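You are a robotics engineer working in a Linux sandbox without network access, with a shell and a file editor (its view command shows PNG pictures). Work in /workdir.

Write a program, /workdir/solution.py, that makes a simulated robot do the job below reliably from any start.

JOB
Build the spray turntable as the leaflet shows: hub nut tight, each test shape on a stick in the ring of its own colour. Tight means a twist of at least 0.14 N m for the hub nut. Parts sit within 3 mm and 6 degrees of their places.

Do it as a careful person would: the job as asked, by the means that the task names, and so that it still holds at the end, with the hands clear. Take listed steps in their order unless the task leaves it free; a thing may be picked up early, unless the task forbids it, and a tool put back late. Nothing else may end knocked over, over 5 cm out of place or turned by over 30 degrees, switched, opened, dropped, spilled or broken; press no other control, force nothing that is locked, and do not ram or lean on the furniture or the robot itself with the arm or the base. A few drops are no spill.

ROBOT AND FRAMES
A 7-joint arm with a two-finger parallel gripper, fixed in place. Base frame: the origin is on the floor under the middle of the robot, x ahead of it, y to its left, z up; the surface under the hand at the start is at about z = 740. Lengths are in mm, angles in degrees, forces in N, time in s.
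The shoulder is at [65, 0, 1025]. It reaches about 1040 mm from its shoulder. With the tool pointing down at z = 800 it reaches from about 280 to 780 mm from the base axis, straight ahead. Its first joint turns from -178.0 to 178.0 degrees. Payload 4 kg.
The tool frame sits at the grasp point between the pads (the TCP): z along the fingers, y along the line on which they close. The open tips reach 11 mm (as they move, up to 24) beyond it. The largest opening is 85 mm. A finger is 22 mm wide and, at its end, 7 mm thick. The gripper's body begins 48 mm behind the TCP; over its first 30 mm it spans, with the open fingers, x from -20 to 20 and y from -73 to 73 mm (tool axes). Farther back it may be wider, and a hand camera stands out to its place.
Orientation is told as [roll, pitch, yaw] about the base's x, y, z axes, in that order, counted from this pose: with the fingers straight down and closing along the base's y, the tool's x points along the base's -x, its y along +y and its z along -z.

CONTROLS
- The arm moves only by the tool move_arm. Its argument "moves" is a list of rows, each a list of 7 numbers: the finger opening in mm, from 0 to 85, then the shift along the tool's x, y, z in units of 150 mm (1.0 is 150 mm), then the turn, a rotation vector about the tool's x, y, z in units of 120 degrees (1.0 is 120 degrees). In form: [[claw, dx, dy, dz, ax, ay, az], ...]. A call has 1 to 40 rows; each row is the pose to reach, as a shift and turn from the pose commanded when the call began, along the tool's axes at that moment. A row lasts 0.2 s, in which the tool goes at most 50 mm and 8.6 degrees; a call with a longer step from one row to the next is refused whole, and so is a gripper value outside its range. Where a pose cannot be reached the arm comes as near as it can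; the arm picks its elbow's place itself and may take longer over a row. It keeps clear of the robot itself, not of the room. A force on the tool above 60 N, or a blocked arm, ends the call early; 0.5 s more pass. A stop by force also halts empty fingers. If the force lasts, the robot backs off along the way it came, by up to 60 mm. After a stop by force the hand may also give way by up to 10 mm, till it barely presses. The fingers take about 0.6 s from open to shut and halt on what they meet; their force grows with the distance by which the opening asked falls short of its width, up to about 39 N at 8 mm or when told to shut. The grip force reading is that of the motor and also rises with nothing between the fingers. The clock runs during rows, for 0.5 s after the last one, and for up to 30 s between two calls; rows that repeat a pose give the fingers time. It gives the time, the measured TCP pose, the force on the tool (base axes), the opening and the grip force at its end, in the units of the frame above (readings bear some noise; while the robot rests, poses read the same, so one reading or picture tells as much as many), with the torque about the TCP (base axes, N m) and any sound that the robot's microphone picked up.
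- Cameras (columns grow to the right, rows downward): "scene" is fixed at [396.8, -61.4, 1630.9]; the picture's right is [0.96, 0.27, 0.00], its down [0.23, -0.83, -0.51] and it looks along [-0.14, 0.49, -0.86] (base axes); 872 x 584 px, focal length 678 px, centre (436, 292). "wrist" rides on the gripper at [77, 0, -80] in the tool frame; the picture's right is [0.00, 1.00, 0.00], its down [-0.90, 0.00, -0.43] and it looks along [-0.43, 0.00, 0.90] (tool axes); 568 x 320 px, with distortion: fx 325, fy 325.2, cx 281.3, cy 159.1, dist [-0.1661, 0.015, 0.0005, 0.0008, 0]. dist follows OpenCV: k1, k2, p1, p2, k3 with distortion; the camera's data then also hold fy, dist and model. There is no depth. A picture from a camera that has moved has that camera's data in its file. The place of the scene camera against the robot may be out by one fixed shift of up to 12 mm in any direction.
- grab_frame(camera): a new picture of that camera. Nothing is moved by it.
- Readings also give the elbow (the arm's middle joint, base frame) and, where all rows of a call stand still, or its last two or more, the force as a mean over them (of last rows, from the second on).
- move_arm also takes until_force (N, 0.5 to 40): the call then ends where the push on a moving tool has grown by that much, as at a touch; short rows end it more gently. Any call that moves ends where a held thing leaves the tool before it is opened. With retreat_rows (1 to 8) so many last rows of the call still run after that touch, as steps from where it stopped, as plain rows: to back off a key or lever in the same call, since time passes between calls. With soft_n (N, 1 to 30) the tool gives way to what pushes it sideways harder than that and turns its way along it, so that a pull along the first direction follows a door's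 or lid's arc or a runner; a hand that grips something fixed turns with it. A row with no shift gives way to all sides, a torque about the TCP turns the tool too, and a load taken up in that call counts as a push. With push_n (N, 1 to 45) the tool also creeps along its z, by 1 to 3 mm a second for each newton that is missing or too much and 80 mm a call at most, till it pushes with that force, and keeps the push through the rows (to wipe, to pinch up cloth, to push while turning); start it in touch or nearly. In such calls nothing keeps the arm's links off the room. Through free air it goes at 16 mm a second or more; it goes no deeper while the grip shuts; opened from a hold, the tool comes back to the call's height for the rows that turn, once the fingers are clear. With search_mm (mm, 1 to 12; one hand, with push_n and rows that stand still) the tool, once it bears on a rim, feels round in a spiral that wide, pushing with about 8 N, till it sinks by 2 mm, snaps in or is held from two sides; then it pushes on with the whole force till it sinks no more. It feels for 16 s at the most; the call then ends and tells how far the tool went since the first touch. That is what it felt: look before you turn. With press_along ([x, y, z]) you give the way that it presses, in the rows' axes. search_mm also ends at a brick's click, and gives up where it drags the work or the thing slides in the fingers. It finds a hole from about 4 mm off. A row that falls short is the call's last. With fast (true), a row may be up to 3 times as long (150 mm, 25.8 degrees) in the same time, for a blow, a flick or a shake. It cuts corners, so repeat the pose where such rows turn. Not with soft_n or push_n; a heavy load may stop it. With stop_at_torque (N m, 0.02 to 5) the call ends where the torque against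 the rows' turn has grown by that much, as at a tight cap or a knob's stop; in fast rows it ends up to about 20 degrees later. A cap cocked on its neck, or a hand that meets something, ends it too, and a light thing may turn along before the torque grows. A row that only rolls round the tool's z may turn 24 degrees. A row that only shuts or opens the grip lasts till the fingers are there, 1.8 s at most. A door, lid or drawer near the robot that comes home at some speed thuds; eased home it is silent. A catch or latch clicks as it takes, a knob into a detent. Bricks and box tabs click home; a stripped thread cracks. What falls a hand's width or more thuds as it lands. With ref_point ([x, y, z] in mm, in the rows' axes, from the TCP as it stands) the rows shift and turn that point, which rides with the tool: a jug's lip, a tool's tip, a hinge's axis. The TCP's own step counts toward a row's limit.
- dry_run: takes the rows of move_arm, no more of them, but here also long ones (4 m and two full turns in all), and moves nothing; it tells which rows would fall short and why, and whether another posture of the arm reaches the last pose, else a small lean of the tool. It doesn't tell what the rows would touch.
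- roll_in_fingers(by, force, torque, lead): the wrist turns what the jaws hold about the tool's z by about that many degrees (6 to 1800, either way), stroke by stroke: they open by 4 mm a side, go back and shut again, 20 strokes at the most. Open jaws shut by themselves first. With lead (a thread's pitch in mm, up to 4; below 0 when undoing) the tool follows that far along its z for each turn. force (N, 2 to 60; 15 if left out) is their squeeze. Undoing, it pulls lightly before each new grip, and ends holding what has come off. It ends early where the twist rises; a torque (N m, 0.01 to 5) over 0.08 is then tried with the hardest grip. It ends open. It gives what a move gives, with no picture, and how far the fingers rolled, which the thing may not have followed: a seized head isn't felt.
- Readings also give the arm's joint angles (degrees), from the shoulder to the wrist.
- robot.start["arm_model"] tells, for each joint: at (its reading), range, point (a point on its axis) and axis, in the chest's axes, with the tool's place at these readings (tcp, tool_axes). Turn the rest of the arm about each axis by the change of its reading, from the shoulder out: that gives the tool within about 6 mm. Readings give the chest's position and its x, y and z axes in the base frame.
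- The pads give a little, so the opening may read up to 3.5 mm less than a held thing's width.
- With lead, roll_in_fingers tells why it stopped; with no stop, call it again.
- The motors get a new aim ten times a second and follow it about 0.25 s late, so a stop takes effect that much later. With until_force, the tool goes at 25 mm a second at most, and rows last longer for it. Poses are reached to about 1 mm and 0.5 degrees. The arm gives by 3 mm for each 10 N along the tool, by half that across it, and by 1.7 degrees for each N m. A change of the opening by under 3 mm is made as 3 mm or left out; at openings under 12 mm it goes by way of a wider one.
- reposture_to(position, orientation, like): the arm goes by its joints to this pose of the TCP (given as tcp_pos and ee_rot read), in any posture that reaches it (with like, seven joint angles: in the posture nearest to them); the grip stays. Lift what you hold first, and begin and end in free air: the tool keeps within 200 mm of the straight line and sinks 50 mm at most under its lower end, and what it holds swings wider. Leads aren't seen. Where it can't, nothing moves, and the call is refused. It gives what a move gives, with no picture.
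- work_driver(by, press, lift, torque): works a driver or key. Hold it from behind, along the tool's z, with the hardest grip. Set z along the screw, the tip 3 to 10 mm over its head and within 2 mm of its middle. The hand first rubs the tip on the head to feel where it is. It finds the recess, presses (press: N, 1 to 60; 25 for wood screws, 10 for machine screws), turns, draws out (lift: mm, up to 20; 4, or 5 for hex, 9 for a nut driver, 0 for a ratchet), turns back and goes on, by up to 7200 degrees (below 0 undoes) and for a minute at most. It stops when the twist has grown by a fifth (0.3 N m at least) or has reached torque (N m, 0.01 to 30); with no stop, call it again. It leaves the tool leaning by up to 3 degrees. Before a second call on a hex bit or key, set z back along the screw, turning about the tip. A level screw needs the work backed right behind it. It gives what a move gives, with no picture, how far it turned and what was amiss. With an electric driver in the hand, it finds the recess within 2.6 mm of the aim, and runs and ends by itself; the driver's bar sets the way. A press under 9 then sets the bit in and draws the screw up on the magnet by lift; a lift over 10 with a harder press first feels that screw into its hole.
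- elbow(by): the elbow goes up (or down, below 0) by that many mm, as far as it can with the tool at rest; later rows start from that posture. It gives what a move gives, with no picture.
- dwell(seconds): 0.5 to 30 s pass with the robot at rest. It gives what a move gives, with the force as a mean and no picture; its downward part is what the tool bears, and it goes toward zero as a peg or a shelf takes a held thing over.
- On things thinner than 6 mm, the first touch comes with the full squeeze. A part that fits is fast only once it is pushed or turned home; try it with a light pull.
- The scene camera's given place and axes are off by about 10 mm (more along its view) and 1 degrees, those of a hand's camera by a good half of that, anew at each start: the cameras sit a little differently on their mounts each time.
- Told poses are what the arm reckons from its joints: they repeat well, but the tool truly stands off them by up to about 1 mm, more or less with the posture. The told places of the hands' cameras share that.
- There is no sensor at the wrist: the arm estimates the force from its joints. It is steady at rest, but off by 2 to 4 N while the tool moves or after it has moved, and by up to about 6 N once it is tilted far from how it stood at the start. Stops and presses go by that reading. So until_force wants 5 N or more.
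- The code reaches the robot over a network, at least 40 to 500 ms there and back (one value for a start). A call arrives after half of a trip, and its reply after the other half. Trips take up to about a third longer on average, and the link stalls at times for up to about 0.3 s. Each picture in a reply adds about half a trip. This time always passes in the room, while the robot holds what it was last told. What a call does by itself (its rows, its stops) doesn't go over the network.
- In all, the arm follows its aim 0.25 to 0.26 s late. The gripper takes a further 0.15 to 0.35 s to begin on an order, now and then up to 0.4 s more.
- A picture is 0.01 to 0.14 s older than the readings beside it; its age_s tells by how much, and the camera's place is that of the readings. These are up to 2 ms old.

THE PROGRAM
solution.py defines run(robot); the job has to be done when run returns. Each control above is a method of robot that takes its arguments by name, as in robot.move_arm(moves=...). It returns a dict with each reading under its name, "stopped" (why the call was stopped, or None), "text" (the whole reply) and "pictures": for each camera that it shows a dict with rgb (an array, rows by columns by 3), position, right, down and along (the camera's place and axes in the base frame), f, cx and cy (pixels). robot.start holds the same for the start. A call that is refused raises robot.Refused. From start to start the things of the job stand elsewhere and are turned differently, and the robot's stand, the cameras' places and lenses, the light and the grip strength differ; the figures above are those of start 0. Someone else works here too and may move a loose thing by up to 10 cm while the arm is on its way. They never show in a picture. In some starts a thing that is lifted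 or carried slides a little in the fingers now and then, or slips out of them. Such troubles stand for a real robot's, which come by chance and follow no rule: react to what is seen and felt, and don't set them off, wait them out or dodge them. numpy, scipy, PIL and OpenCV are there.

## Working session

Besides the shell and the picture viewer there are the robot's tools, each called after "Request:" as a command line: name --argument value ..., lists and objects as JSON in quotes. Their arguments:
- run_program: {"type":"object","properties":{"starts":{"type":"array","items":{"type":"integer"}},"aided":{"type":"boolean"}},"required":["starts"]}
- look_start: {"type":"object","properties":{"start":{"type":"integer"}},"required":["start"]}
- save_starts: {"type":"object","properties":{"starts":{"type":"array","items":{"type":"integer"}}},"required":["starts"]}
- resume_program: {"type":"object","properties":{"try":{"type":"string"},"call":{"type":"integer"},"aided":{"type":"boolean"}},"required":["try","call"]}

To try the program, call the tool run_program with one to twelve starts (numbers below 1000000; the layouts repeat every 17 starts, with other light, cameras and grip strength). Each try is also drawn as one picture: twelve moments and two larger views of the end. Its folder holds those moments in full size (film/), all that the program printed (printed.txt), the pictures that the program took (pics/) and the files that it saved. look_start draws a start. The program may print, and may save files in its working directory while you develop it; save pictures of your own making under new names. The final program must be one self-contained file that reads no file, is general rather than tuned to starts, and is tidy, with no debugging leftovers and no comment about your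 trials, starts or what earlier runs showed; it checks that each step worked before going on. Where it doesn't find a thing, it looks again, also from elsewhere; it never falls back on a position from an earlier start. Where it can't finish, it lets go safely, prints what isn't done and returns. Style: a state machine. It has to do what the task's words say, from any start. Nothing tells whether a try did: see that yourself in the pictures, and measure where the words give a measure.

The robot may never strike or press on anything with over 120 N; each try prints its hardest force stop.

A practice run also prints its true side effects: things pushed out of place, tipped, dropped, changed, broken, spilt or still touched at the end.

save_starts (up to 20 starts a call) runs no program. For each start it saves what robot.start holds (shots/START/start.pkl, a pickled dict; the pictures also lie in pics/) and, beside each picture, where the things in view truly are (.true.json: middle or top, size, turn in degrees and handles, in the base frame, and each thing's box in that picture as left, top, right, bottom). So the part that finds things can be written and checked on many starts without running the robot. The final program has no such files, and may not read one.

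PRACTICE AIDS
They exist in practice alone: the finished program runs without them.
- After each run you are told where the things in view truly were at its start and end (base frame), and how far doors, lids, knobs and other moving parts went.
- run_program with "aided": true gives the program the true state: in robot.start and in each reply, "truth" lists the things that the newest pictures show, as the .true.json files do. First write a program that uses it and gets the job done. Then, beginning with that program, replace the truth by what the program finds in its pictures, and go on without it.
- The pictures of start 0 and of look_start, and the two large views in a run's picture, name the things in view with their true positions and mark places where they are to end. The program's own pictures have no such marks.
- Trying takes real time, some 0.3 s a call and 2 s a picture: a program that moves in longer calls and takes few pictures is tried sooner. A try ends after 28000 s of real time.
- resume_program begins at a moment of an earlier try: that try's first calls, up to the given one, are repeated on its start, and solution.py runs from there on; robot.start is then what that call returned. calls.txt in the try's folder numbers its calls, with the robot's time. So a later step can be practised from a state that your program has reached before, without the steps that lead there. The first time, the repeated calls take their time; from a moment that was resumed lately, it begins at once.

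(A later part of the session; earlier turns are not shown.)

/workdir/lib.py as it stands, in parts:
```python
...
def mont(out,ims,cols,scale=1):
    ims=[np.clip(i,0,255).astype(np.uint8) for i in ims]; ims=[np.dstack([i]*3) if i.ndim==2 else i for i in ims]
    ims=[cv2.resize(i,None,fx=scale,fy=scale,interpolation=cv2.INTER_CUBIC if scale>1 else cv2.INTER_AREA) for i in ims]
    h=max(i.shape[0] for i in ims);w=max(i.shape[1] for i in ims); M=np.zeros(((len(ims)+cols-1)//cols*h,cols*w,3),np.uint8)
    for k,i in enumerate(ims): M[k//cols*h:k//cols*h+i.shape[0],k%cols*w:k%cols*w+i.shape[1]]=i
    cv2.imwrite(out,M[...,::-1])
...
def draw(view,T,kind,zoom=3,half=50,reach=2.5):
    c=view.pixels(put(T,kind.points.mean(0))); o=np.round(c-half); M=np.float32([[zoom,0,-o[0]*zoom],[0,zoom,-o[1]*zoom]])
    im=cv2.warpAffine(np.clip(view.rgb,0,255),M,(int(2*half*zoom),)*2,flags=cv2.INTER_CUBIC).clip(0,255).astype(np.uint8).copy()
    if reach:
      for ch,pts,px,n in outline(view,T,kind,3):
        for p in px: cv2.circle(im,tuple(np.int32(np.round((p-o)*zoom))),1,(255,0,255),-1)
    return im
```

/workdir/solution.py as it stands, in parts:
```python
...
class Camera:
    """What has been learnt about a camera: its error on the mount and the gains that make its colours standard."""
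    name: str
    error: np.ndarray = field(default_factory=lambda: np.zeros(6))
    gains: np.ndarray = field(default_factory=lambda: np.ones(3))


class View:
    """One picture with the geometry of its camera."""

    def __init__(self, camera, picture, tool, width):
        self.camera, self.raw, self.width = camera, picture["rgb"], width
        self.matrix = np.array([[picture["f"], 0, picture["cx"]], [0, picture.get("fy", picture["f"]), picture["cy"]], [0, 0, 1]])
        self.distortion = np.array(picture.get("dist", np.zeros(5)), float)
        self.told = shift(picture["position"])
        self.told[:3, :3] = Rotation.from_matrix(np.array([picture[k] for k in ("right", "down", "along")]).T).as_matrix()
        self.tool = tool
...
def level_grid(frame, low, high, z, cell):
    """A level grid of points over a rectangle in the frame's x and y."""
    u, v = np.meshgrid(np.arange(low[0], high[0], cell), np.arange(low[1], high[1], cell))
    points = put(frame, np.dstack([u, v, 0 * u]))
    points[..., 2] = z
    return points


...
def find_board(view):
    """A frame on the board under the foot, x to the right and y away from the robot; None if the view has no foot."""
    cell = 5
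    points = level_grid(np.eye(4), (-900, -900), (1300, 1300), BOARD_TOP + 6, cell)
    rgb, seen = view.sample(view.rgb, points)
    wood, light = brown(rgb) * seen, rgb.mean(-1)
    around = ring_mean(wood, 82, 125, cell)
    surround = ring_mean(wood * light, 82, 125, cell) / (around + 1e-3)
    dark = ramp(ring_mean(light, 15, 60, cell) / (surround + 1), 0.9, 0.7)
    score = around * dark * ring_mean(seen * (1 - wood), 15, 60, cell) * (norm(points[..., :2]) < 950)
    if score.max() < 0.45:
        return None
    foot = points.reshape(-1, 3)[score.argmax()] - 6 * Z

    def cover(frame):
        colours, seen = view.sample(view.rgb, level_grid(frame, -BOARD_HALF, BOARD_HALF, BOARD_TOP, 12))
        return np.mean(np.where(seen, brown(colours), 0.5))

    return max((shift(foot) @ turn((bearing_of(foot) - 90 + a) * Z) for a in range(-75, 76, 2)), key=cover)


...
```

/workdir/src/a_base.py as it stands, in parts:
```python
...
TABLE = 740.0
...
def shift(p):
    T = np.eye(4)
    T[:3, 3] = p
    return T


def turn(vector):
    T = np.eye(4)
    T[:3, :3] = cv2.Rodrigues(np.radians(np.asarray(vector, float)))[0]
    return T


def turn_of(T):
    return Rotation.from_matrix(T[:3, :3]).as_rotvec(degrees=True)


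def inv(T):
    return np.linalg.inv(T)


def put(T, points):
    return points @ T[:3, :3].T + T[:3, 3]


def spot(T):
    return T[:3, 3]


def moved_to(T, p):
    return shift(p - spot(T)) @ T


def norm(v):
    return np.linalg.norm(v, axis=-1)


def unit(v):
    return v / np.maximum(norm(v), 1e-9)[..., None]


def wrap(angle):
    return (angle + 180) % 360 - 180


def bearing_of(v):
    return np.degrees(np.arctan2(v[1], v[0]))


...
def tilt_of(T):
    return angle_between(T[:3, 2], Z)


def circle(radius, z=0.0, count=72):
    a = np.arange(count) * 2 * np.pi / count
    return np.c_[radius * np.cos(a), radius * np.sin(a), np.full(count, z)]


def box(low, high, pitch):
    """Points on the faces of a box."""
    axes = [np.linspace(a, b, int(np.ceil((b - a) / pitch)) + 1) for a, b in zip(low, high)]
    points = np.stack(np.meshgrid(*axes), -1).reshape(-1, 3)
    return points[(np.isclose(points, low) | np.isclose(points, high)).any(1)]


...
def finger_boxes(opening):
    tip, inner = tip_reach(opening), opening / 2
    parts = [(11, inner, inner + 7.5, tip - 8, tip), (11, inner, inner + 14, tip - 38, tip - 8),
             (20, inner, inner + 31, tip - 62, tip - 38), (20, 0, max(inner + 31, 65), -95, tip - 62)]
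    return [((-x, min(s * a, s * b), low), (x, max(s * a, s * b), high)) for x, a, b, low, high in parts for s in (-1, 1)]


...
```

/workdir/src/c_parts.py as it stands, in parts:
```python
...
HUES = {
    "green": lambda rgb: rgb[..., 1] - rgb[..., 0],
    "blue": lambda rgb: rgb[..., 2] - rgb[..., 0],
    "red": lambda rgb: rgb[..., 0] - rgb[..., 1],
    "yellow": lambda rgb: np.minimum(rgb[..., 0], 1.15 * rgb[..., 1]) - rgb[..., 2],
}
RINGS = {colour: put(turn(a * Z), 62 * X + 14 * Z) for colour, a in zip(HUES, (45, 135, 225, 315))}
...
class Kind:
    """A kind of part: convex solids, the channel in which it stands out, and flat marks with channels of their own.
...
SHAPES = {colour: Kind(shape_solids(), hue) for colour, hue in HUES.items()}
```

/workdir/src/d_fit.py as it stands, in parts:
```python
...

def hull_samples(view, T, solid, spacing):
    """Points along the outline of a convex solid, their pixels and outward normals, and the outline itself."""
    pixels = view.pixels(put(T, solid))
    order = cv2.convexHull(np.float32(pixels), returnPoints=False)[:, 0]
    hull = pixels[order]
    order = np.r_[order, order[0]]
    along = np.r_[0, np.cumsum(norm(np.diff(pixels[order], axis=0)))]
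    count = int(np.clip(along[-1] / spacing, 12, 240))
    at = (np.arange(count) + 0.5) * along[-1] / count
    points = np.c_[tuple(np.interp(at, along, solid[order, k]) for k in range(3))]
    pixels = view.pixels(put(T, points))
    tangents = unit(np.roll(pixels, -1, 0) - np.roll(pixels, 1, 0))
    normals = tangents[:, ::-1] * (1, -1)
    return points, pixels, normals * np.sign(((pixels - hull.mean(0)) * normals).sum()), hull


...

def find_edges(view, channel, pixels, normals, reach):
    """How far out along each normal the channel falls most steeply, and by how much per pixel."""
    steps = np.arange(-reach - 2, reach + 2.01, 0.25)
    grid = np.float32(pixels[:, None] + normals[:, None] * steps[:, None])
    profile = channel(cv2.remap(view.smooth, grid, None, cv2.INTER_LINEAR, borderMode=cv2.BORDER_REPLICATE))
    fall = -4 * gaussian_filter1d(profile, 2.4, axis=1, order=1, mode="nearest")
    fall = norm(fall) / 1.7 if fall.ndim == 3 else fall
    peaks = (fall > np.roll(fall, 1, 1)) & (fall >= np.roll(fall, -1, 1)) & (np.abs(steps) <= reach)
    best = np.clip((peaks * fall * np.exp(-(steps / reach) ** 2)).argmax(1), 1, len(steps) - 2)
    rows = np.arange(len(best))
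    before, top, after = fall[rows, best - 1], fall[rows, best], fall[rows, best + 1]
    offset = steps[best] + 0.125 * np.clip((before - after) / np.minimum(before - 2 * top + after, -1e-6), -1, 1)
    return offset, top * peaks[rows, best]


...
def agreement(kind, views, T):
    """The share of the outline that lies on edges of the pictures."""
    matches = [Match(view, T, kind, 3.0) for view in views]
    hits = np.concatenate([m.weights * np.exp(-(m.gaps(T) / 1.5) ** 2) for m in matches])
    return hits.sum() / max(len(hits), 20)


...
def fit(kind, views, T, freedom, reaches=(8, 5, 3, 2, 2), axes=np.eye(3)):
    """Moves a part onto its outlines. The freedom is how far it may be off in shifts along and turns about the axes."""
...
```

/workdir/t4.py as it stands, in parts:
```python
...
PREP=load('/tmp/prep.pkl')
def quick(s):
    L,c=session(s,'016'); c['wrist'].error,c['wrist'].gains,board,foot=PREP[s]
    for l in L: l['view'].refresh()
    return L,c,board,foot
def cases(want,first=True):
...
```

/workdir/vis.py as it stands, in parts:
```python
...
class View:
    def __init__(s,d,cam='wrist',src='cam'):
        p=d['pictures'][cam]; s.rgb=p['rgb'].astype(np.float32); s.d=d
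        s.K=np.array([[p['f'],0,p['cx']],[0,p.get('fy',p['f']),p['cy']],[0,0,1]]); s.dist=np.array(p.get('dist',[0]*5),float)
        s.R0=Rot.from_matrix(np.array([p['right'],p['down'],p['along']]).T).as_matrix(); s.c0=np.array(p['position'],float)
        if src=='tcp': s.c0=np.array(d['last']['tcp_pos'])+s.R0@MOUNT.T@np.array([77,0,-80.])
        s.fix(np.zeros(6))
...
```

View /workdir/v/a.png

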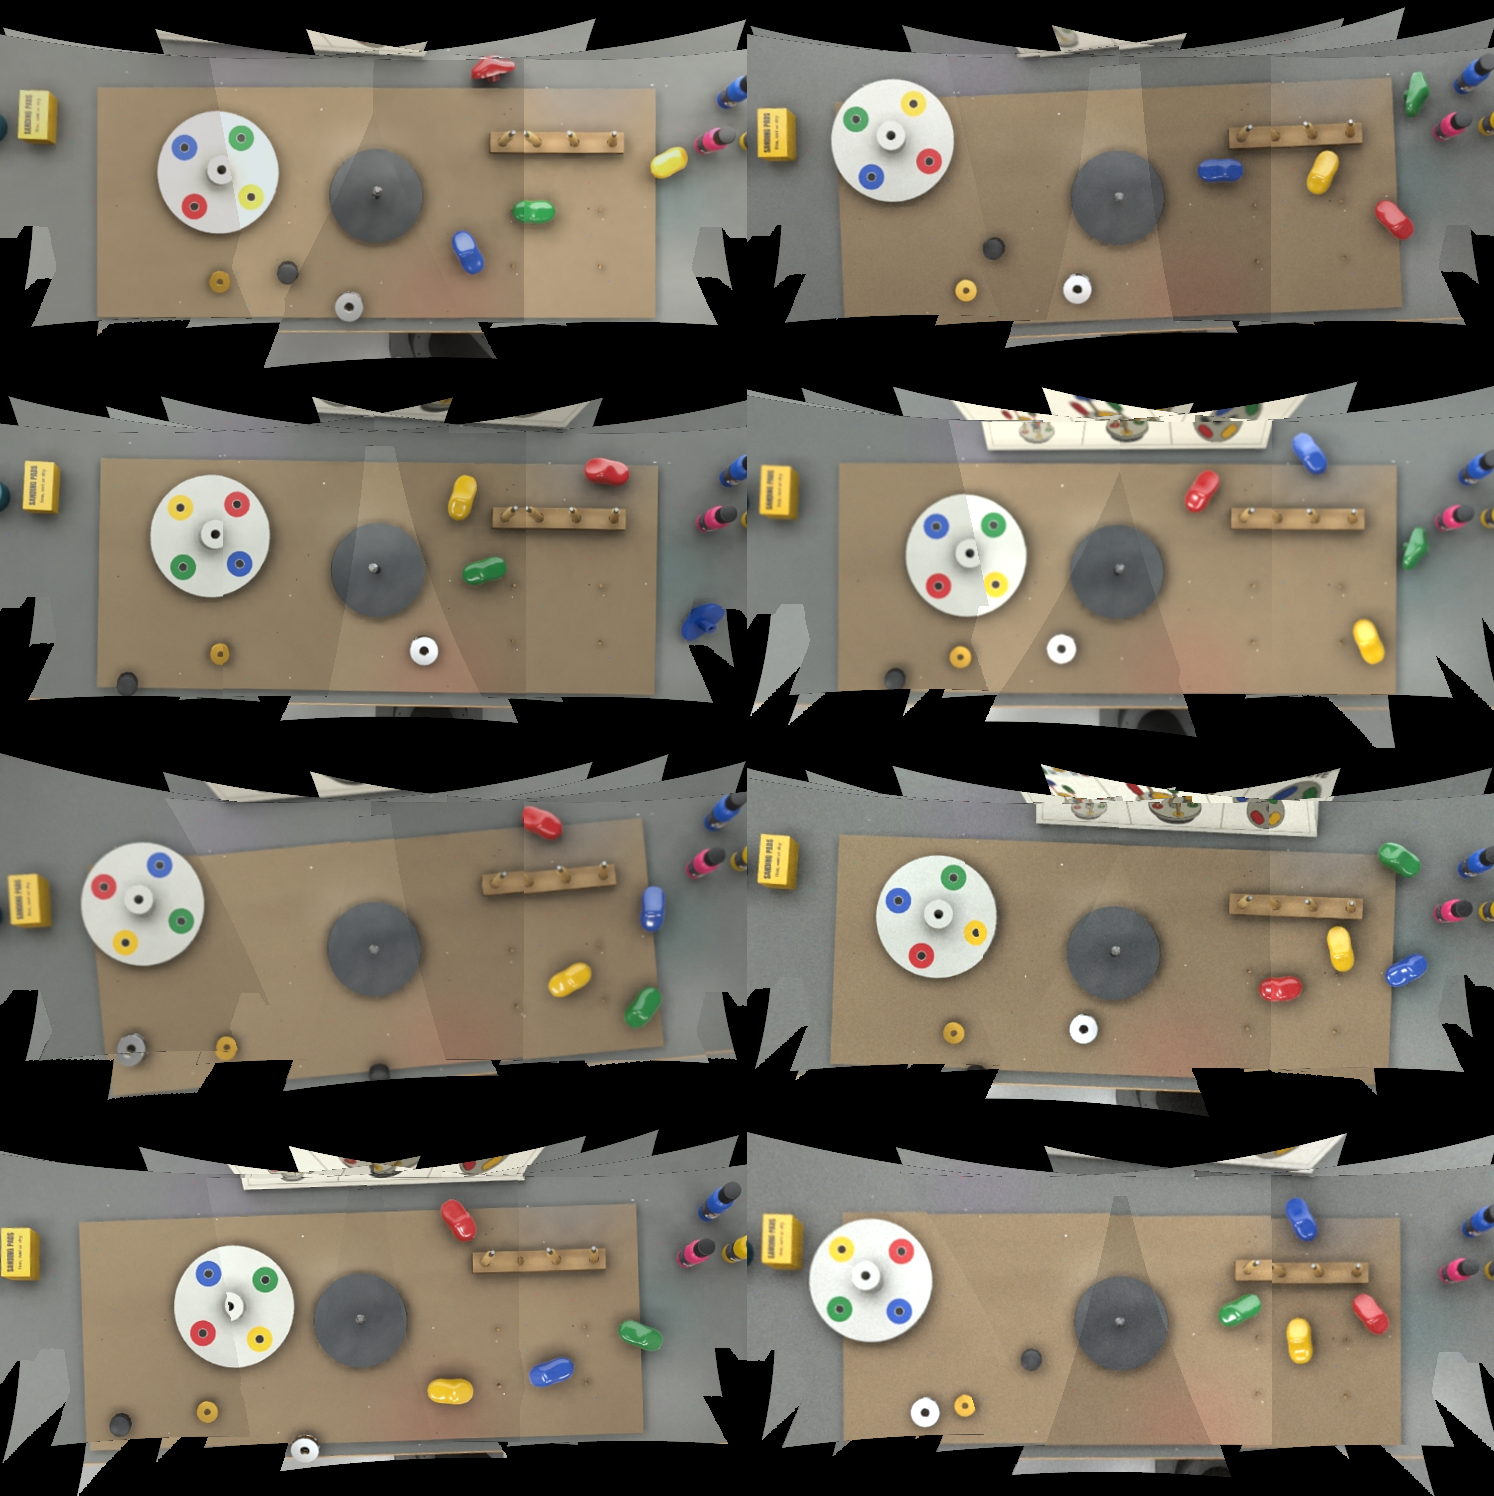

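```bash
cd /workdir; cat > src/b_view.py <<'EOF'


# ---------------------------------------------------------------- pictures

WRIST_CAMERA = np.array([[0, -0.9027, -0.4303, 77], [1, 0, 0, 0], [0, -0.4303, 0.9027, -80], [0, 0, 0, 1.0]])
BOARD_COLOUR = np.array([152.0, 132.0, 105.0])
CELL = 1.5


@dataclass
class Camera:
    """What has been learnt about a camera: its error on the mount and the gains that make its colours standard."""
    name: str
    error: np.ndarray = field(default_factory=lambda: np.zeros(6))
    gains: np.ndarray = field(default_factory=lambda: np.ones(3))


class View:
    """One picture with the geometry of its camera."""

    def __init__(self, camera, picture, tool, width):
        self.camera, self.raw, self.width = camera, picture["rgb"], width
        self.matrix = np.array([[picture["f"], 0, picture["cx"]], [0, picture.get("fy", picture["f"]), picture["cy"]], [0, 0, 1]])
        self.distortion = np.array(picture.get("dist", np.zeros(5)), float)
        self.told = shift(picture["position"])
        self.told[:3, :3] = Rotation.from_matrix(np.array([picture[k] for k in ("right", "down", "along")]).T).as_matrix()
        self.tool = tool
        if camera.name == "wrist":
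            self.tool = moved_to(self.told @ inv(WRIST_CAMERA), spot(tool))
            self.told = self.tool @ WRIST_CAMERA
        self.refresh()

    def aim(self, error):
        self.pose = self.told @ shift(error[:3]) @ turn(error[3:])

    def refresh(self):
        self.aim(self.camera.error)
        self.rgb = (self.raw * self.camera.gains).astype(np.float32)
        self.smooth = cv2.GaussianBlur(self.rgb, (0, 0), 0.7)
        self.hide([])

    def hide(self, solids):
        """Leaves the fingers and these convex solids out of what the picture shows."""
        if self.camera.name == "wrist":
            solids = solids + [put(self.tool, np.clip(box(*ends, 20), (-99, -99, -60), 99)) for ends in finger_boxes(self.width)]
        self.clear = np.ones(self.raw.shape[:2], np.uint8)
        for solid in solids:
            if ((solid - spot(self.pose)) @ self.pose[:3, 2]).min() > 0:
                cv2.fillConvexPoly(self.clear, cv2.convexHull(np.int32(self.pixels(solid))), 0)
        self.clear = cv2.erode(self.clear, np.ones((5, 5)))

    def pixels(self, points):
        q = (points - spot(self.pose)) @ self.pose[:3, :3]
        q = q[..., :2] / np.maximum(q[..., 2:], 1e-3)
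        q = q / np.maximum(norm(q) / 1.45, 1)[..., None]
        x, y, rr = q[..., 0], q[..., 1], (q * q).sum(-1)
        k1, k2, p1, p2, k3 = self.distortion
        gain = 1 + rr * (k1 + rr * (k2 + rr * k3))
        q = np.stack([x * gain + 2 * p1 * x * y + p2 * (rr + 2 * x * x), y * gain + 2 * p2 * x * y + p1 * (rr + 2 * y * y)], -1)
        return q * np.diag(self.matrix)[:2] + self.matrix[:2, 2]

    def shows(self, pixels):
        return map_coordinates(self.clear, [pixels[..., 1], pixels[..., 0]], order=0) > 0

    def sample(self, points):
        """The colours where a grid of points appears, and which of the points are in sight."""
        pixels = self.pixels(points).astype(np.float32)
        return (cv2.remap(self.rgb, pixels, None, cv2.INTER_LINEAR, borderMode=cv2.BORDER_REPLICATE),
                cv2.remap(self.clear, pixels, None, cv2.INTER_NEAREST) > 0)

    def plan(self, z):
        """The picture as a map of the level z: its points, their colours, and how steeply each is seen."""
        distance = (self.pose[2, 3] - z) / -self.pose[2, 2]
        half = np.full(2, min(1.1 * distance, 450))
        points = level_grid(shift(put(self.pose, distance * Z)), -half, half, z, CELL)
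        rgb, seen = self.sample(points)
        return points, rgb, seen * unit(spot(self.pose) - points)[..., 2]


def level_grid(frame, low, high, z, cell):
    """A level grid of points over a rectangle in the frame's x and y."""
    u, v = np.meshgrid(np.arange(low[0], high[0], cell), np.arange(low[1], high[1], cell))
    points = put(frame, np.dstack([u, v, 0 * u]))
    points[..., 2] = z
    return points


def smear(image, kernel):
    return cv2.filter2D(np.float32(image), -1, np.float32(kernel), borderType=cv2.BORDER_CONSTANT)


def offsets(reach, cell):
    """The offsets of a kernel's cells from its middle, as complex numbers."""
    steps = np.arange(-int(reach / cell), int(reach / cell) + 1) * cell
    return steps + 1j * steps[:, None]


def ring_mean(image, inner, outer, cell=CELL):
    radius = np.abs(offsets(outer, cell))
    kernel = (radius >= inner) & (radius <= outer)
    return smear(image, kernel / kernel.sum())


def roundness(rgb, radius):
    """The share of a circle about each cell that lies on edges which run along it."""
    slope = (cv2.Sobel(rgb, -1, 1, 0) + 1j * cv2.Sobel(rgb, -1, 0, 1)) / 8
    edges = (slope ** 2).sum(-1)
    edges /= np.abs(edges) + 40
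    at = offsets(radius + 5, CELL)
    kernel = np.exp(-((np.abs(at) - radius) / 1.8) ** 2 + 2j * np.angle(at))
    return np.maximum(smear(edges.real, kernel.real) + smear(edges.imag, kernel.imag), 0) / np.abs(kernel).sum()


def ramp(value, zero, one):
    return np.clip((value - zero) / (one - zero), 0, 1)


def warmth(rgb):
    return np.log((rgb[..., 0] + 4) / (rgb[..., 2] + 4))


def vividness(rgb):
    return np.ptp(rgb, axis=-1) / (rgb.max(-1) + 20)


def brown(rgb):
    share = (rgb[..., 1] - rgb[..., 2]) / np.maximum(rgb[..., 0] - rgb[..., 2], 1)
    return ramp(warmth(rgb), 0.15, 0.3) * ramp(warmth(rgb), 1.0, 0.8) * ramp(share, 0.05, 0.2) * ramp(share, 1.3, 1.1)


def grey(rgb):
    return ramp(vividness(rgb), 0.22, 0.14)


def painted(rgb, colour):
    """How surely each pixel has one of the four paints."""
    hue, spread, least = {"green": (135, 25, 0.25), "blue": (225, 18, 0.25), "red": (357, 12, 0.4), "yellow": (47, 12, 0.45)}[colour]
    off = np.abs(wrap(cv2.cvtColor(rgb, cv2.COLOR_RGB2HSV)[..., 0] - hue))
    return ramp(off, 1.5 * spread, spread) * ramp(vividness(rgb), least - 0.05, least + 0.05)
EOF
cat > src/f_find.py <<'EOF'


# ---------------------------------------------------------------- finding things

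BOARD_HALF = np.array([420.0, 175.0])
BOARD_TOP = TABLE + 6


def find_board(view):
    """A frame on the board under the foot, x to the right and y away from the robot; None if the view has no foot."""
    cell = 5
    points = level_grid(np.eye(4), (-900, -900), (1300, 1300), BOARD_TOP + 6, cell)
    rgb, seen = view.sample(points)
    wood, light = brown(rgb) * seen, rgb.mean(-1)
    around = ring_mean(wood, 82, 125, cell)
    surround = ring_mean(wood * light, 82, 125, cell) / (around + 1e-3)
    darker = ramp(ring_mean(light, 15, 60, cell) / (surround + 1), 0.9, 0.7)
    score = around * darker * ring_mean(seen * (1 - wood), 15, 60, cell) * (norm(points[..., :2]) < 950)
    if score.max() < 0.45:
        return None
    foot = points.reshape(-1, 3)[score.argmax()] - 6 * Z

    def cover(frame):
        colours, seen = view.sample(level_grid(frame, -BOARD_HALF, BOARD_HALF, BOARD_TOP, 12))
        return np.mean(np.where(seen, brown(colours), 0.5))

    return max((shift(foot) @ turn((bearing_of(foot) - 90 + a) * Z) for a in range(-75, 76, 2)), key=cover)


def learn_colours(view, board):
    rgb, seen = view.sample(level_grid(board, (-300, -160), (300, 150), BOARD_TOP, 6))
    wood = rgb[seen & (brown(rgb) > 0.5)]
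    if len(wood) > 100:
        view.camera.gains = view.camera.gains * BOARD_COLOUR / np.median(wood, 0)


def bearing_cue(rgb):
    light = rgb.mean(-1)
    hole = ramp(ring_mean(light, 0, 5) / (ring_mean(light, 9, 18) + 1), 1.0, 0.8)
    return roundness(rgb, 20.8) * ring_mean(grey(rgb), 9, 18) * hole, 0


def washer_cue(rgb):
    brass = np.maximum(ramp(warmth(rgb), 0.55, 0.8), ramp(rgb[..., 1], 200, 220) * ramp(warmth(rgb), 0.05, 0.15))
    return roundness(rgb, 15.8) * ring_mean(brass, 7, 13) * ramp(roundness(rgb, 4.5), 0.1, 0.3), 0


def nut_cue(rgb):
    return roundness(rgb, 16.3) * ring_mean(grey(rgb) * ramp(rgb.mean(-1), 125, 95), 0, 13), 0


def best_turn(scores, angles):
    scores = np.array(scores)
    return scores.max(0), np.array(angles)[scores.argmax(0)]


def platter_cue(rgb):
    rings = {colour: ring_mean(painted(rgb, colour), 8, 17) for colour in RINGS}
    angles = range(0, 360, 5)
    scores = [sum(np.roll(ring, -np.int32(np.round(put(turn(a * Z), RINGS[colour])[1::-1] / CELL)), (0, 1))
                  for colour, ring in rings.items()) for a in angles]
    score, angle = best_turn(scores, angles)
    return ramp(score, 1.5, 4), angle


def oval_cue(mask, length, width):
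    """How well an oval fits the mask at each cell, and which way it then lies."""
    angles, scores = range(0, 180, 15), []
    for a in angles:
        at = offsets(length / 2 + 12, CELL) * np.exp(-1j * np.radians(a))
        inner, outer = (np.abs(at.real / (length / 2 + d)) ** 3 + np.abs(at.imag / (width / 2 + d)) ** 3 < 1 for d in (-1, 9))
        scores.append(smear(mask, inner / inner.sum() - (outer & ~inner) / (outer & ~inner).sum()))
    return best_turn(scores, angles)


def sightings(cue, views, z, count):
    """The likeliest places of a part by its cue, each with the way it seems to lie."""
    found = []
    for view in views:
        points, rgb, steep = view.plan(z)
        score, angle = cue(rgb)
        score, angle = np.float32(score * steep), np.broadcast_to(angle, score.shape)
        peaks = (score == cv2.dilate(score, np.ones((21, 21)))) & (score > 0.1)
        found += zip(score[peaks], points[peaks], angle[peaks])
    places = []
    for score, point, angle in sorted(found, key=lambda f: -f[0]):
        if all(norm(point - spot(T)) > 20 for _, T in places):
            places.append((score, shift(point) @ turn(angle * Z)))
    return places[:count]
EOF
cat > t5.py <<'EOF'
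from t4 import *
cues={'thrust bearing':[bearing_cue],'washer':[washer_cue],'hub nut':[nut_cue],'platter':[platter_cue],'test shape':[(lambda rgb,c=c:oval_cue(painted(rgb,c),68,34)) for c in HUES]}
for s in PREP:
    L,c,board,foot=quick(s); V=[l['view'] for l in L if l['tag'] in('survey','high')]; TH=[t for l in L if l['tag'] in('survey','high') for t in l['truth']]
    out=[];t0=time.time()
    for n,cs in cues.items():
        for cue in cs:
            r=[]
            for sc,T in sightings(cue,V,758,3):
                th=min(TH,key=lambda t:norm(np.array(t['centre'][:2])-T[:2,3])); d=norm(np.array(th['centre'][:2])-T[:2,3])
                r.append('%.2f%s'%(sc,'*%d'%d if th['name']==n and d<20 else '('+th['name'][:4]+')'))
            out.append(n[-4:]+':'+' '.join(r))
    print(s,' | '.join(out),'%.1f'%(time.time()-t0))
EOF
python t5.py
```

```text
1 ring:0.82*1 0.67(plat) 0.33(plat) | sher:0.78*0 0.58(plat) 0.57(plat) |  nut:0.77*1 0.35(thru) 0.30(test) | tter:0.90*1 | hape:0.86*0 0.41(plat) | hape:0.80*0 0.44(plat) 0.43(fixa) | hape:0.43(plat) 0.40(poli) 0.40*4 | hape:0.57*4 0.47(pad ) 0.40(wash) 7.1
6 ring:0.85*1 0.70(plat) 0.21(poli) | sher:0.86*1 0.62(plat) 0.60(plat) |  nut:0.76*2 0.32(ink) 0.28(fixa) | tter:0.77*1 0.14(pad ) | hape:0.63*1 0.39(plat) | hape:0.95*1 0.46(thin) 0.45(plat) | hape:0.64*0 0.49(poli) 0.41(plat) | hape:0.61*1 0.51(pad ) 0.49(thin) 7.0
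9 ring:0.89*0 0.73(plat) 0.47(plat) | sher:0.80*0 0.60(test) 0.57(plat) |  nut:0.58*4 0.42(ink) 0.31(thin) | tter:0.86*0 | hape:0.89*0 0.44(plat) | hape:0.48*4 0.45(plat) 0.44(fixa) | hape:0.68*0 0.40(plat) 0.30(lacq) | hape:0.83*1 0.50(pad ) 0.48(thin) 6.8
14 ring:0.94*0 0.85(plat) 0.41(plat) | sher:0.91*0 0.79(plat) 0.71(plat) |  nut:0.58*3 0.41(ink) 0.39(fixa) | tter:0.85*1 | hape:0.76*0 0.43(plat) 0.23(test) | hape:0.80*1 0.47(thin) 0.46(fixa) | hape:0.79*1 0.46(plat) 0.40(poli) | hape:0.78*0 0.50(pad ) 0.48(pad ) 7.0
2 ring:0.71(plat) 0.39*5 0.27(plat) | sher:0.77*2 0.70(plat) 0.58(plat) |  nut:0.48*6 0.39(ink) 0.30(thin) | tter:0.88*1 0.14(pad ) 0.13(test) | hape:0.85*2 0.42(plat) | hape:0.82*1 0.48(thin) 0.45(fixa) | hape:0.84*1 0.36(plat) 0.26(thin) | hape:0.78*3 0.56(plat) 0.55(wash) 6.4
8 ring:0.90*1 0.79(plat) 0.25(thin) | sher:0.87*1 0.69(plat) 0.59(plat) |  nut:0.46(ink) 0.44(fixa) 0.38(thin) | tter:0.97*0 0.17(test) 0.16(test) | hape:0.85*2 0.42(plat) 0.19(turn) | hape:0.82*0 0.45(plat) 0.45(fixa) | hape:0.77*0 0.43(plat) 0.40(poli) | hape:0.80*1 0.48(pad ) 0.45(thin) 6.9
11 ring:0.80(plat) 0.50*2 0.25(thin) | sher:0.86*1 0.63(plat) 0.58(test) |  nut:0.71*2 0.46(ink) 0.37(fixa) | tter:0.87*0 0.17(test) | hape:0.84*1 0.43(plat) | hape:0.86*1 0.47(fold) 0.45(plat) | hape:0.80*0 0.43(plat) 0.22(test) | hape:0.70*0 0.50(pad ) 0.43(plat) 7.0
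4 ring:0.93*2 0.69(plat) 0.22(hub ) | sher:0.91*4 0.65(plat) 0.62(plat) |  nut:0.80*1 0.34(ink) 0.33(fixa) | tter:0.88*1 0.12(test) | hape:0.79*1 0.40(plat) | hape:0.84*2 0.47(thin) 0.45(plat) | hape:0.71*1 0.38(plat) 0.23(thin) | hape:0.65*1 0.47(pad ) 0.45(thin) 7.0
```

```bash
cd /workdir; cat > t6.py <<'EOF'
from t4 import *
def rest(kind,place,att):
    T=place@att; c=put(T,kind.points.mean(0)); T=shift((spot(place)-c)*(1,1,0))@T
    return shift((BOARD_TOP-2-put(T,kind.points)[:,2].min())*Z)@T
ATT=[turn(f*Z)@turn(r*X) for f in(0,180) for r in(0,55,-55,115,-115,180)]
def multi(kind,views,place):
    out=[]
    for a in ATT:
        T=fit(kind,views,rest(kind,place,a),(8,8,6,15,15,15),(8,5,3)); out.append((agreement(kind,views,T),T))
    out.sort(key=lambda o:-o[0])
    fin=[]
    for _,T in out[:4]:
        T=fit(kind,views,T,(8,8,6,15,15,15),(4,3,2,2)); fin.append((agreement(kind,views,T),T))
    fin.sort(key=lambda o:-o[0]); return fin
if __name__=='__main__':
  ims=[]
  for s,views,th in cases('test shape',False):
    t0=time.time(); cen=np.array(th['centre'])
    col=max(HUES,key=lambda c:sum(painted(v.sample(level_grid(shift(cen),(-8,-8),(8,8),cen[2],2))[0],c).mean() for v in views)); kind=SHAPES[col]
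    sc,place=sightings(lambda rgb:oval_cue(painted(rgb,col),68,34),views[:1],758,1)[0]
    fin=multi(kind,views,place); ag,T=fin[0]
    other=[a for a,U in fin if norm(turn_of(U@inv(T)))>20]
    yaw=bearing_of(T[:2,0])
    print(s,col[:3],'e',put(T,17*Z)-cen,'tilt %.1f/%d'%(tilt_of(T),th['tilt']),'dyaw %.1f'%wrap(yaw-th['yaw']),'low %.1f'%put(T,kind.points)[:,2].min(),'ag %.2f'%ag,'2nd %.2f'%max(other+[0]),'%.1fs'%(time.time()-t0))
    if th['tilt']>5 or ag<0.7: ims+=[draw(v,T,kind,1.6,80) for v in views]
  mont('v/a.png',ims,6)
EOF
python t6.py
```

```text
1 red e [ 0.59 -0.18 -0.36] tilt 52.4/53 dyaw 0.6 low 740.0 ag 0.85 2nd 0.53 0.6s
1 yel e [ 0.69  0.51 -0.49] tilt 25.9/26 dyaw -0.2 low 740.1 ag 0.78 2nd 0.38 0.6s
1 gre e [ 0.44  0.38 -0.39] tilt 0.2/0 dyaw 0.0 low 745.6 ag 0.84 2nd 0.64 0.6s
1 blu e [ 0.35  0.69 -0.3 ] tilt 0.6/0 dyaw 0.3 low 745.6 ag 0.90 2nd 0.68 0.6s
6 red e [ 0.54  0.48 -0.63] tilt 1.0/0 dyaw -0.0 low 745.2 ag 0.91 2nd 0.73 0.6s
6 yel e [ 0.37  0.36 -1.55] tilt 1.0/0 dyaw 0.1 low 744.3 ag 0.89 2nd 0.70 0.6s
6 gre e [ 0.6   0.12 -1.14] tilt 53.9/53 dyaw 0.1 low 739.1 ag 0.89 2nd 0.34 0.6s
6 blu e [ 0.17  0.07 -0.73] tilt 1.3/0 dyaw -0.2 low 745.1 ag 0.88 2nd 0.70 0.6s
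9 red e [ 0.2  -0.1  -0.59] tilt 1.3/0 dyaw 0.2 low 745.3 ag 0.88 2nd 0.77 0.5s
9 yel e [  1.71 -12.41  -8.78] tilt 169.2/0 dyaw -42.3 low 738.2 ag 0.25 2nd 0.24 0.6s
9 gre e [-0.07 -0.18 -0.46] tilt 2.9/0 dyaw 0.1 low 745.2 ag 0.79 2nd 0.66 0.5s
9 blu e [-0.   -0.19  0.13] tilt 154.6/155 dyaw -0.1 low 738.2 ag 0.84 2nd 0.72 0.5s
14 red e [ 0.33  0.83 -0.73] tilt 1.5/0 dyaw 0.3 low 745.1 ag 0.91 2nd 0.75 0.6s
14 yel e [ 0.31  0.06 -0.71] tilt 0.3/0 dyaw 0.1 low 745.3 ag 0.96 2nd 0.76 0.6s
14 gre e [ 0.31  1.33 -1.29] tilt 54.4/53 dyaw 0.1 low 738.8 ag 0.87 2nd 0.62 0.5s
14 blu e [-0.09  0.69 -0.83] tilt 0.2/0 dyaw -0.0 low 739.1 ag 0.93 2nd 0.70 0.5s
2 red e [ 0.4  -0.45 -0.  ] tilt 0.5/0 dyaw 0.9 low 745.9 ag 0.90 2nd 0.68 0.5s
2 yel e [ 0.17 -0.21 -0.67] tilt 0.2/0 dyaw -0.1 low 745.3 ag 0.88 2nd 0.66 0.5s
2 gre e [ 0.25 -0.42 -0.73] tilt 0.3/0 dyaw 0.8 low 745.2 ag 0.87 2nd 0.62 0.5s
2 blu e [ 0.3  -0.43 -0.7 ] tilt 0.6/0 dyaw 0.1 low 745.2 ag 0.89 2nd 0.67 0.5s
8 red e [-0.06  0.86  0.21] tilt 0.9/0 dyaw -0.2 low 746.1 ag 0.89 2nd 0.69 0.5s
8 yel e [-0.16  0.71  0.02] tilt 1.8/0 dyaw -0.2 low 745.8 ag 0.93 2nd 0.73 0.5s
8 gre e [ 0.19  0.44 -0.28] tilt 0.6/0 dyaw 0.0 low 745.6 ag 0.87 2nd 0.70 0.5s
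8 blu e [ 0.56  0.66 -0.19] tilt 1.9/0 dyaw -0.1 low 739.6 ag 0.89 2nd 0.73 0.5s
11 red e [-0.45 -0.14 -0.4 ] tilt 1.3/0 dyaw -0.1 low 745.5 ag 0.63 2nd 0.52 0.5s
11 yel e [-0.07 -0.08 -0.17] tilt 0.2/0 dyaw 0.1 low 745.8 ag 0.95 2nd 0.71 0.5s
11 gre e [-0.17 -0.18 -0.25] tilt 1.2/0 dyaw -0.6 low 745.6 ag 0.87 2nd 0.71 0.5s
11 blu e [ 0.05 -0.01 -0.38] tilt 0.3/0 dyaw 0.4 low 745.6 ag 0.89 2nd 0.74 0.5s
4 red e [ 0.3  -0.26  0.2 ] tilt 2.3/0 dyaw 1.0 low 745.9 ag 0.90 2nd 0.76 0.6s
4 yel e [ 0.26 -0.35  0.5 ] tilt 0.9/0 dyaw 0.5 low 746.4 ag 0.92 2nd 0.70 0.5s
4 gre e [ 0.26 -0.39  0.16] tilt 1.8/0 dyaw 1.3 low 745.9 ag 0.81 2nd 0.64 0.5s
4 blu e [ 0.22 -0.32  0.13] tilt 0.3/0 dyaw 0.8 low 746.1 ag 0.93 2nd 0.71 0.6s
```

View /workdir/v/a.png

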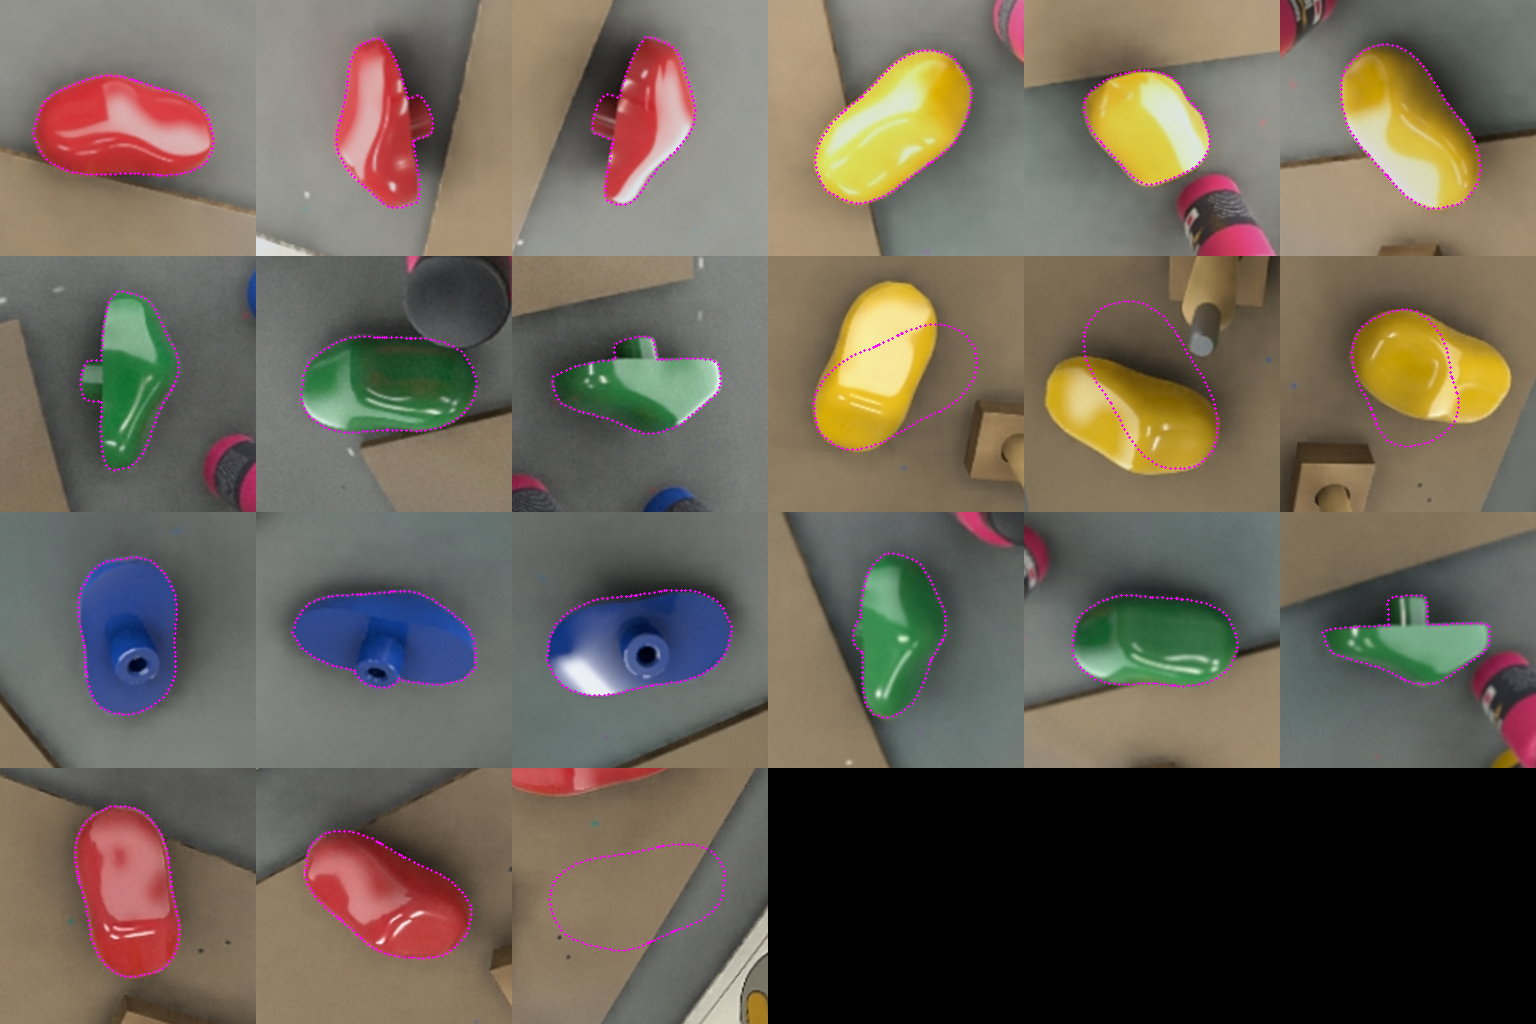

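```bash
cd /workdir; python - <<'EOF'
s=open('src/d_fit.py').read()
a=s.index('def hull_samples'); b=s.index('def find_edges')
s=s[:a]+'''def loop_samples(view, T, loop, spacing):
    """Points along a closed loop on a part, with their pixels and outward normals."""
    loop = np.vstack([loop, loop[:1]])
    along = np.r_[0, np.cumsum(norm(np.diff(view.pixels(put(T, loop)), axis=0)))]
    count = int(np.clip(along[-1] / spacing, 12, 240))
    points = np.c_[tuple(np.interp((np.arange(count) + 0.5) * along[-1] / count, along, values) for values in loop.T)]
    pixels = view.pixels(put(T, points))
    normals = unit(np.roll(pixels, -1, 0) - np.roll(pixels, 1, 0))[:, ::-1] * (1, -1)
    return points, pixels, normals * np.sign(((pixels - pixels.mean(0)) * normals).sum())


def within(hull, pixels):
    sides = unit(np.roll(hull, -1, 0) - hull)[:, ::-1] * (1, -1)
    sides *= np.sign(((hull - hull.mean(0)) * sides).sum())
    return (pixels @ sides.T - (hull * sides).sum(1)).max(1) < -0.15


def outline(view, T, kind, spacing):
    """For each channel, the points, pixels and normals of the part's outlines that are in sight."""
    rims = [solid[cv2.convexHull(np.float32(view.pixels(put(T, solid))), returnPoints=False)[:, 0]] for solid in kind.solids]
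    loops = [(rim, kind.channel, [other for other in rims if other is not rim]) for rim in rims if kind.channel]
    if (spot(view.pose) - spot(T)) @ T[:3, 2] > 0:
        loops += [(mark, channel, rims[1:]) for mark, channel in kind.marks]
    for loop, channel, covers in loops:
        points, pixels, normals = loop_samples(view, T, loop, spacing)
        keep = view.shows(pixels + 3 * normals) & view.shows(pixels - 3 * normals) & (points[:, 2] >= kind.sharp_from)
        for cover in covers:
            keep &= ~within(view.pixels(put(T, cover)), pixels)
        if keep.any():
            yield channel, points[keep], pixels[keep], normals[keep]


'''+s[b:]
open('src/d_fit.py','w').write(s)
s=open('src/b_view.py').read()
s=s.replace('"yellow": (47, 12, 0.45)','"yellow": (49, 8, 0.36)')
open('src/b_view.py','w').write(s)
EOF
cat > t7.py <<'EOF'
from t4 import *
def rectangle(x,y,z):
    c=np.array([(x,y,z),(-x,y,z),(-x,-y,z),(x,-y,z),(x,y,z)]); return np.vstack([np.linspace(a,b,20,endpoint=False) for a,b in zip(c,c[1:])])
BOARD=Kind([box((-420,-175,-6),(420,175,0),1000)],None,[(rectangle(420,175,0),lambda rgb:rgb[...,0]-rgb[...,2])])
acc=[]
for s in PREP:
    L,c,board,foot=quick(s); V=[l['view'] for l in L if l['tag'] in('survey','high')]
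    T=fit(BOARD,V,moved_to(board,spot(foot))@shift(-10*Y),(10,10,0,0,0,4),(25,15,8,4,3))
    print(s,spot(inv(T)@foot),'%.2f'%bearing_of(T[:2,0]),'%.2f'%agreement(BOARD,V,T))
    G=level_grid(T,(140,-140),(420,130),757,0.5); v=V[1]
    acc.append(v.sample(G)[0][::-1])
mont('v/a.png',[np.median(acc,0),acc[2]],2,1.4)
EOF
python t7.py
```

```text
1 [-0.09 10.14  0.  ] -44.93 0.90
6 [-0.91 10.46  0.  ] -44.95 0.74
9 [-0.04 10.17  0.  ] -45.07 0.89
14 [-0.25 10.09  0.  ] -44.95 0.93
2 [-0.61 10.45  0.  ] -89.57 0.48
8 [-0.21 10.12  0.  ] -44.92 0.85
11 [-0.55 10.35  0.  ] -89.92 0.90
4 [-0.9   9.96  0.  ] -89.15 0.51
```

View /workdir/v/a.png

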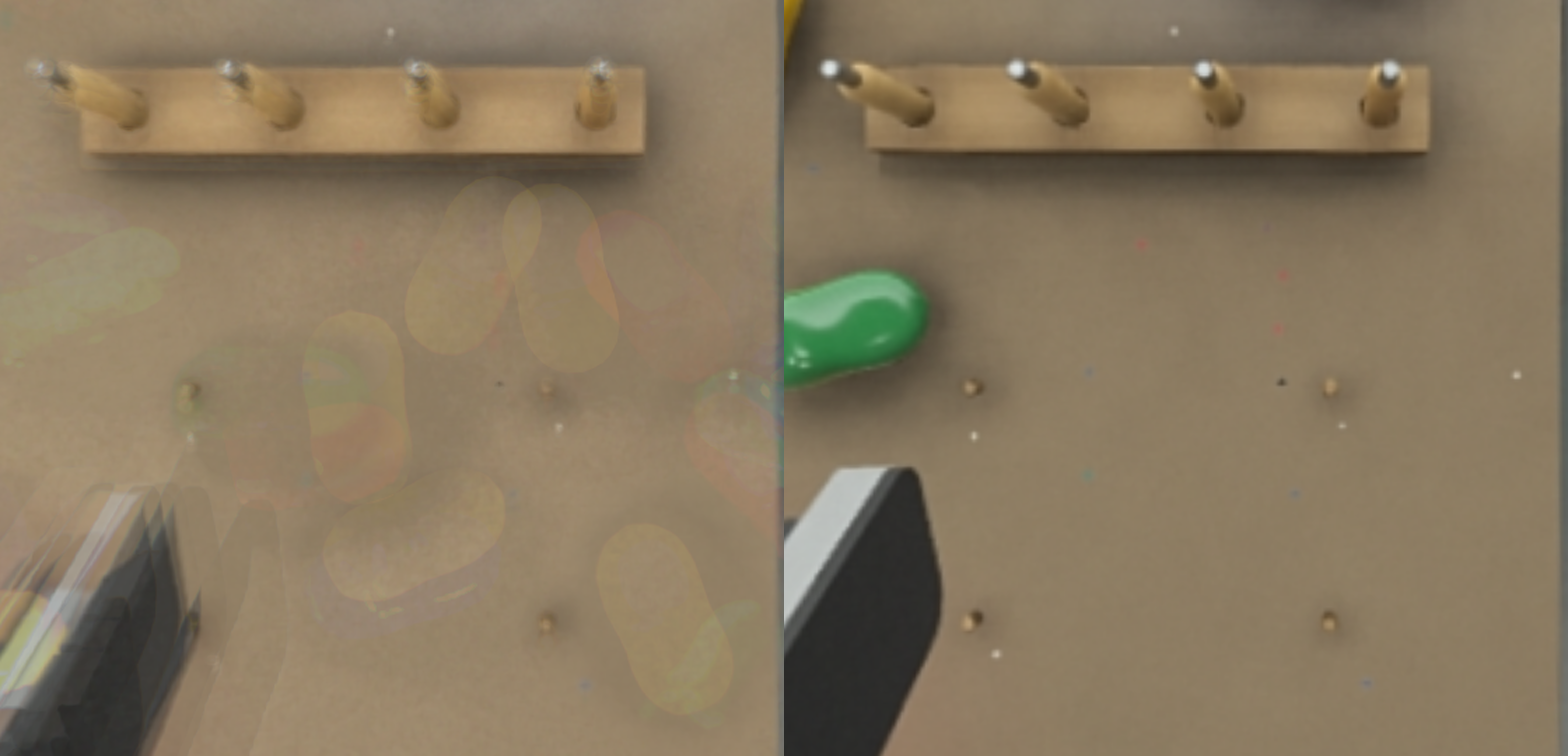

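```bash
cd /workdir; cat >> t7.py <<'EOF'
ims=[]
for v in V:
    im=np.clip(v.rgb,0,255).astype(np.uint8).copy()
    for ch,pts,px,n in outline(v,T,BOARD,3):
        for p in px: cv2.circle(im,tuple(np.int32(np.round(p))),1,(255,0,255),-1)
    ims.append(im)
mont('v/a.png',ims,2)
EOF
python t7.py >/dev/null
```

```text
(no output)
```

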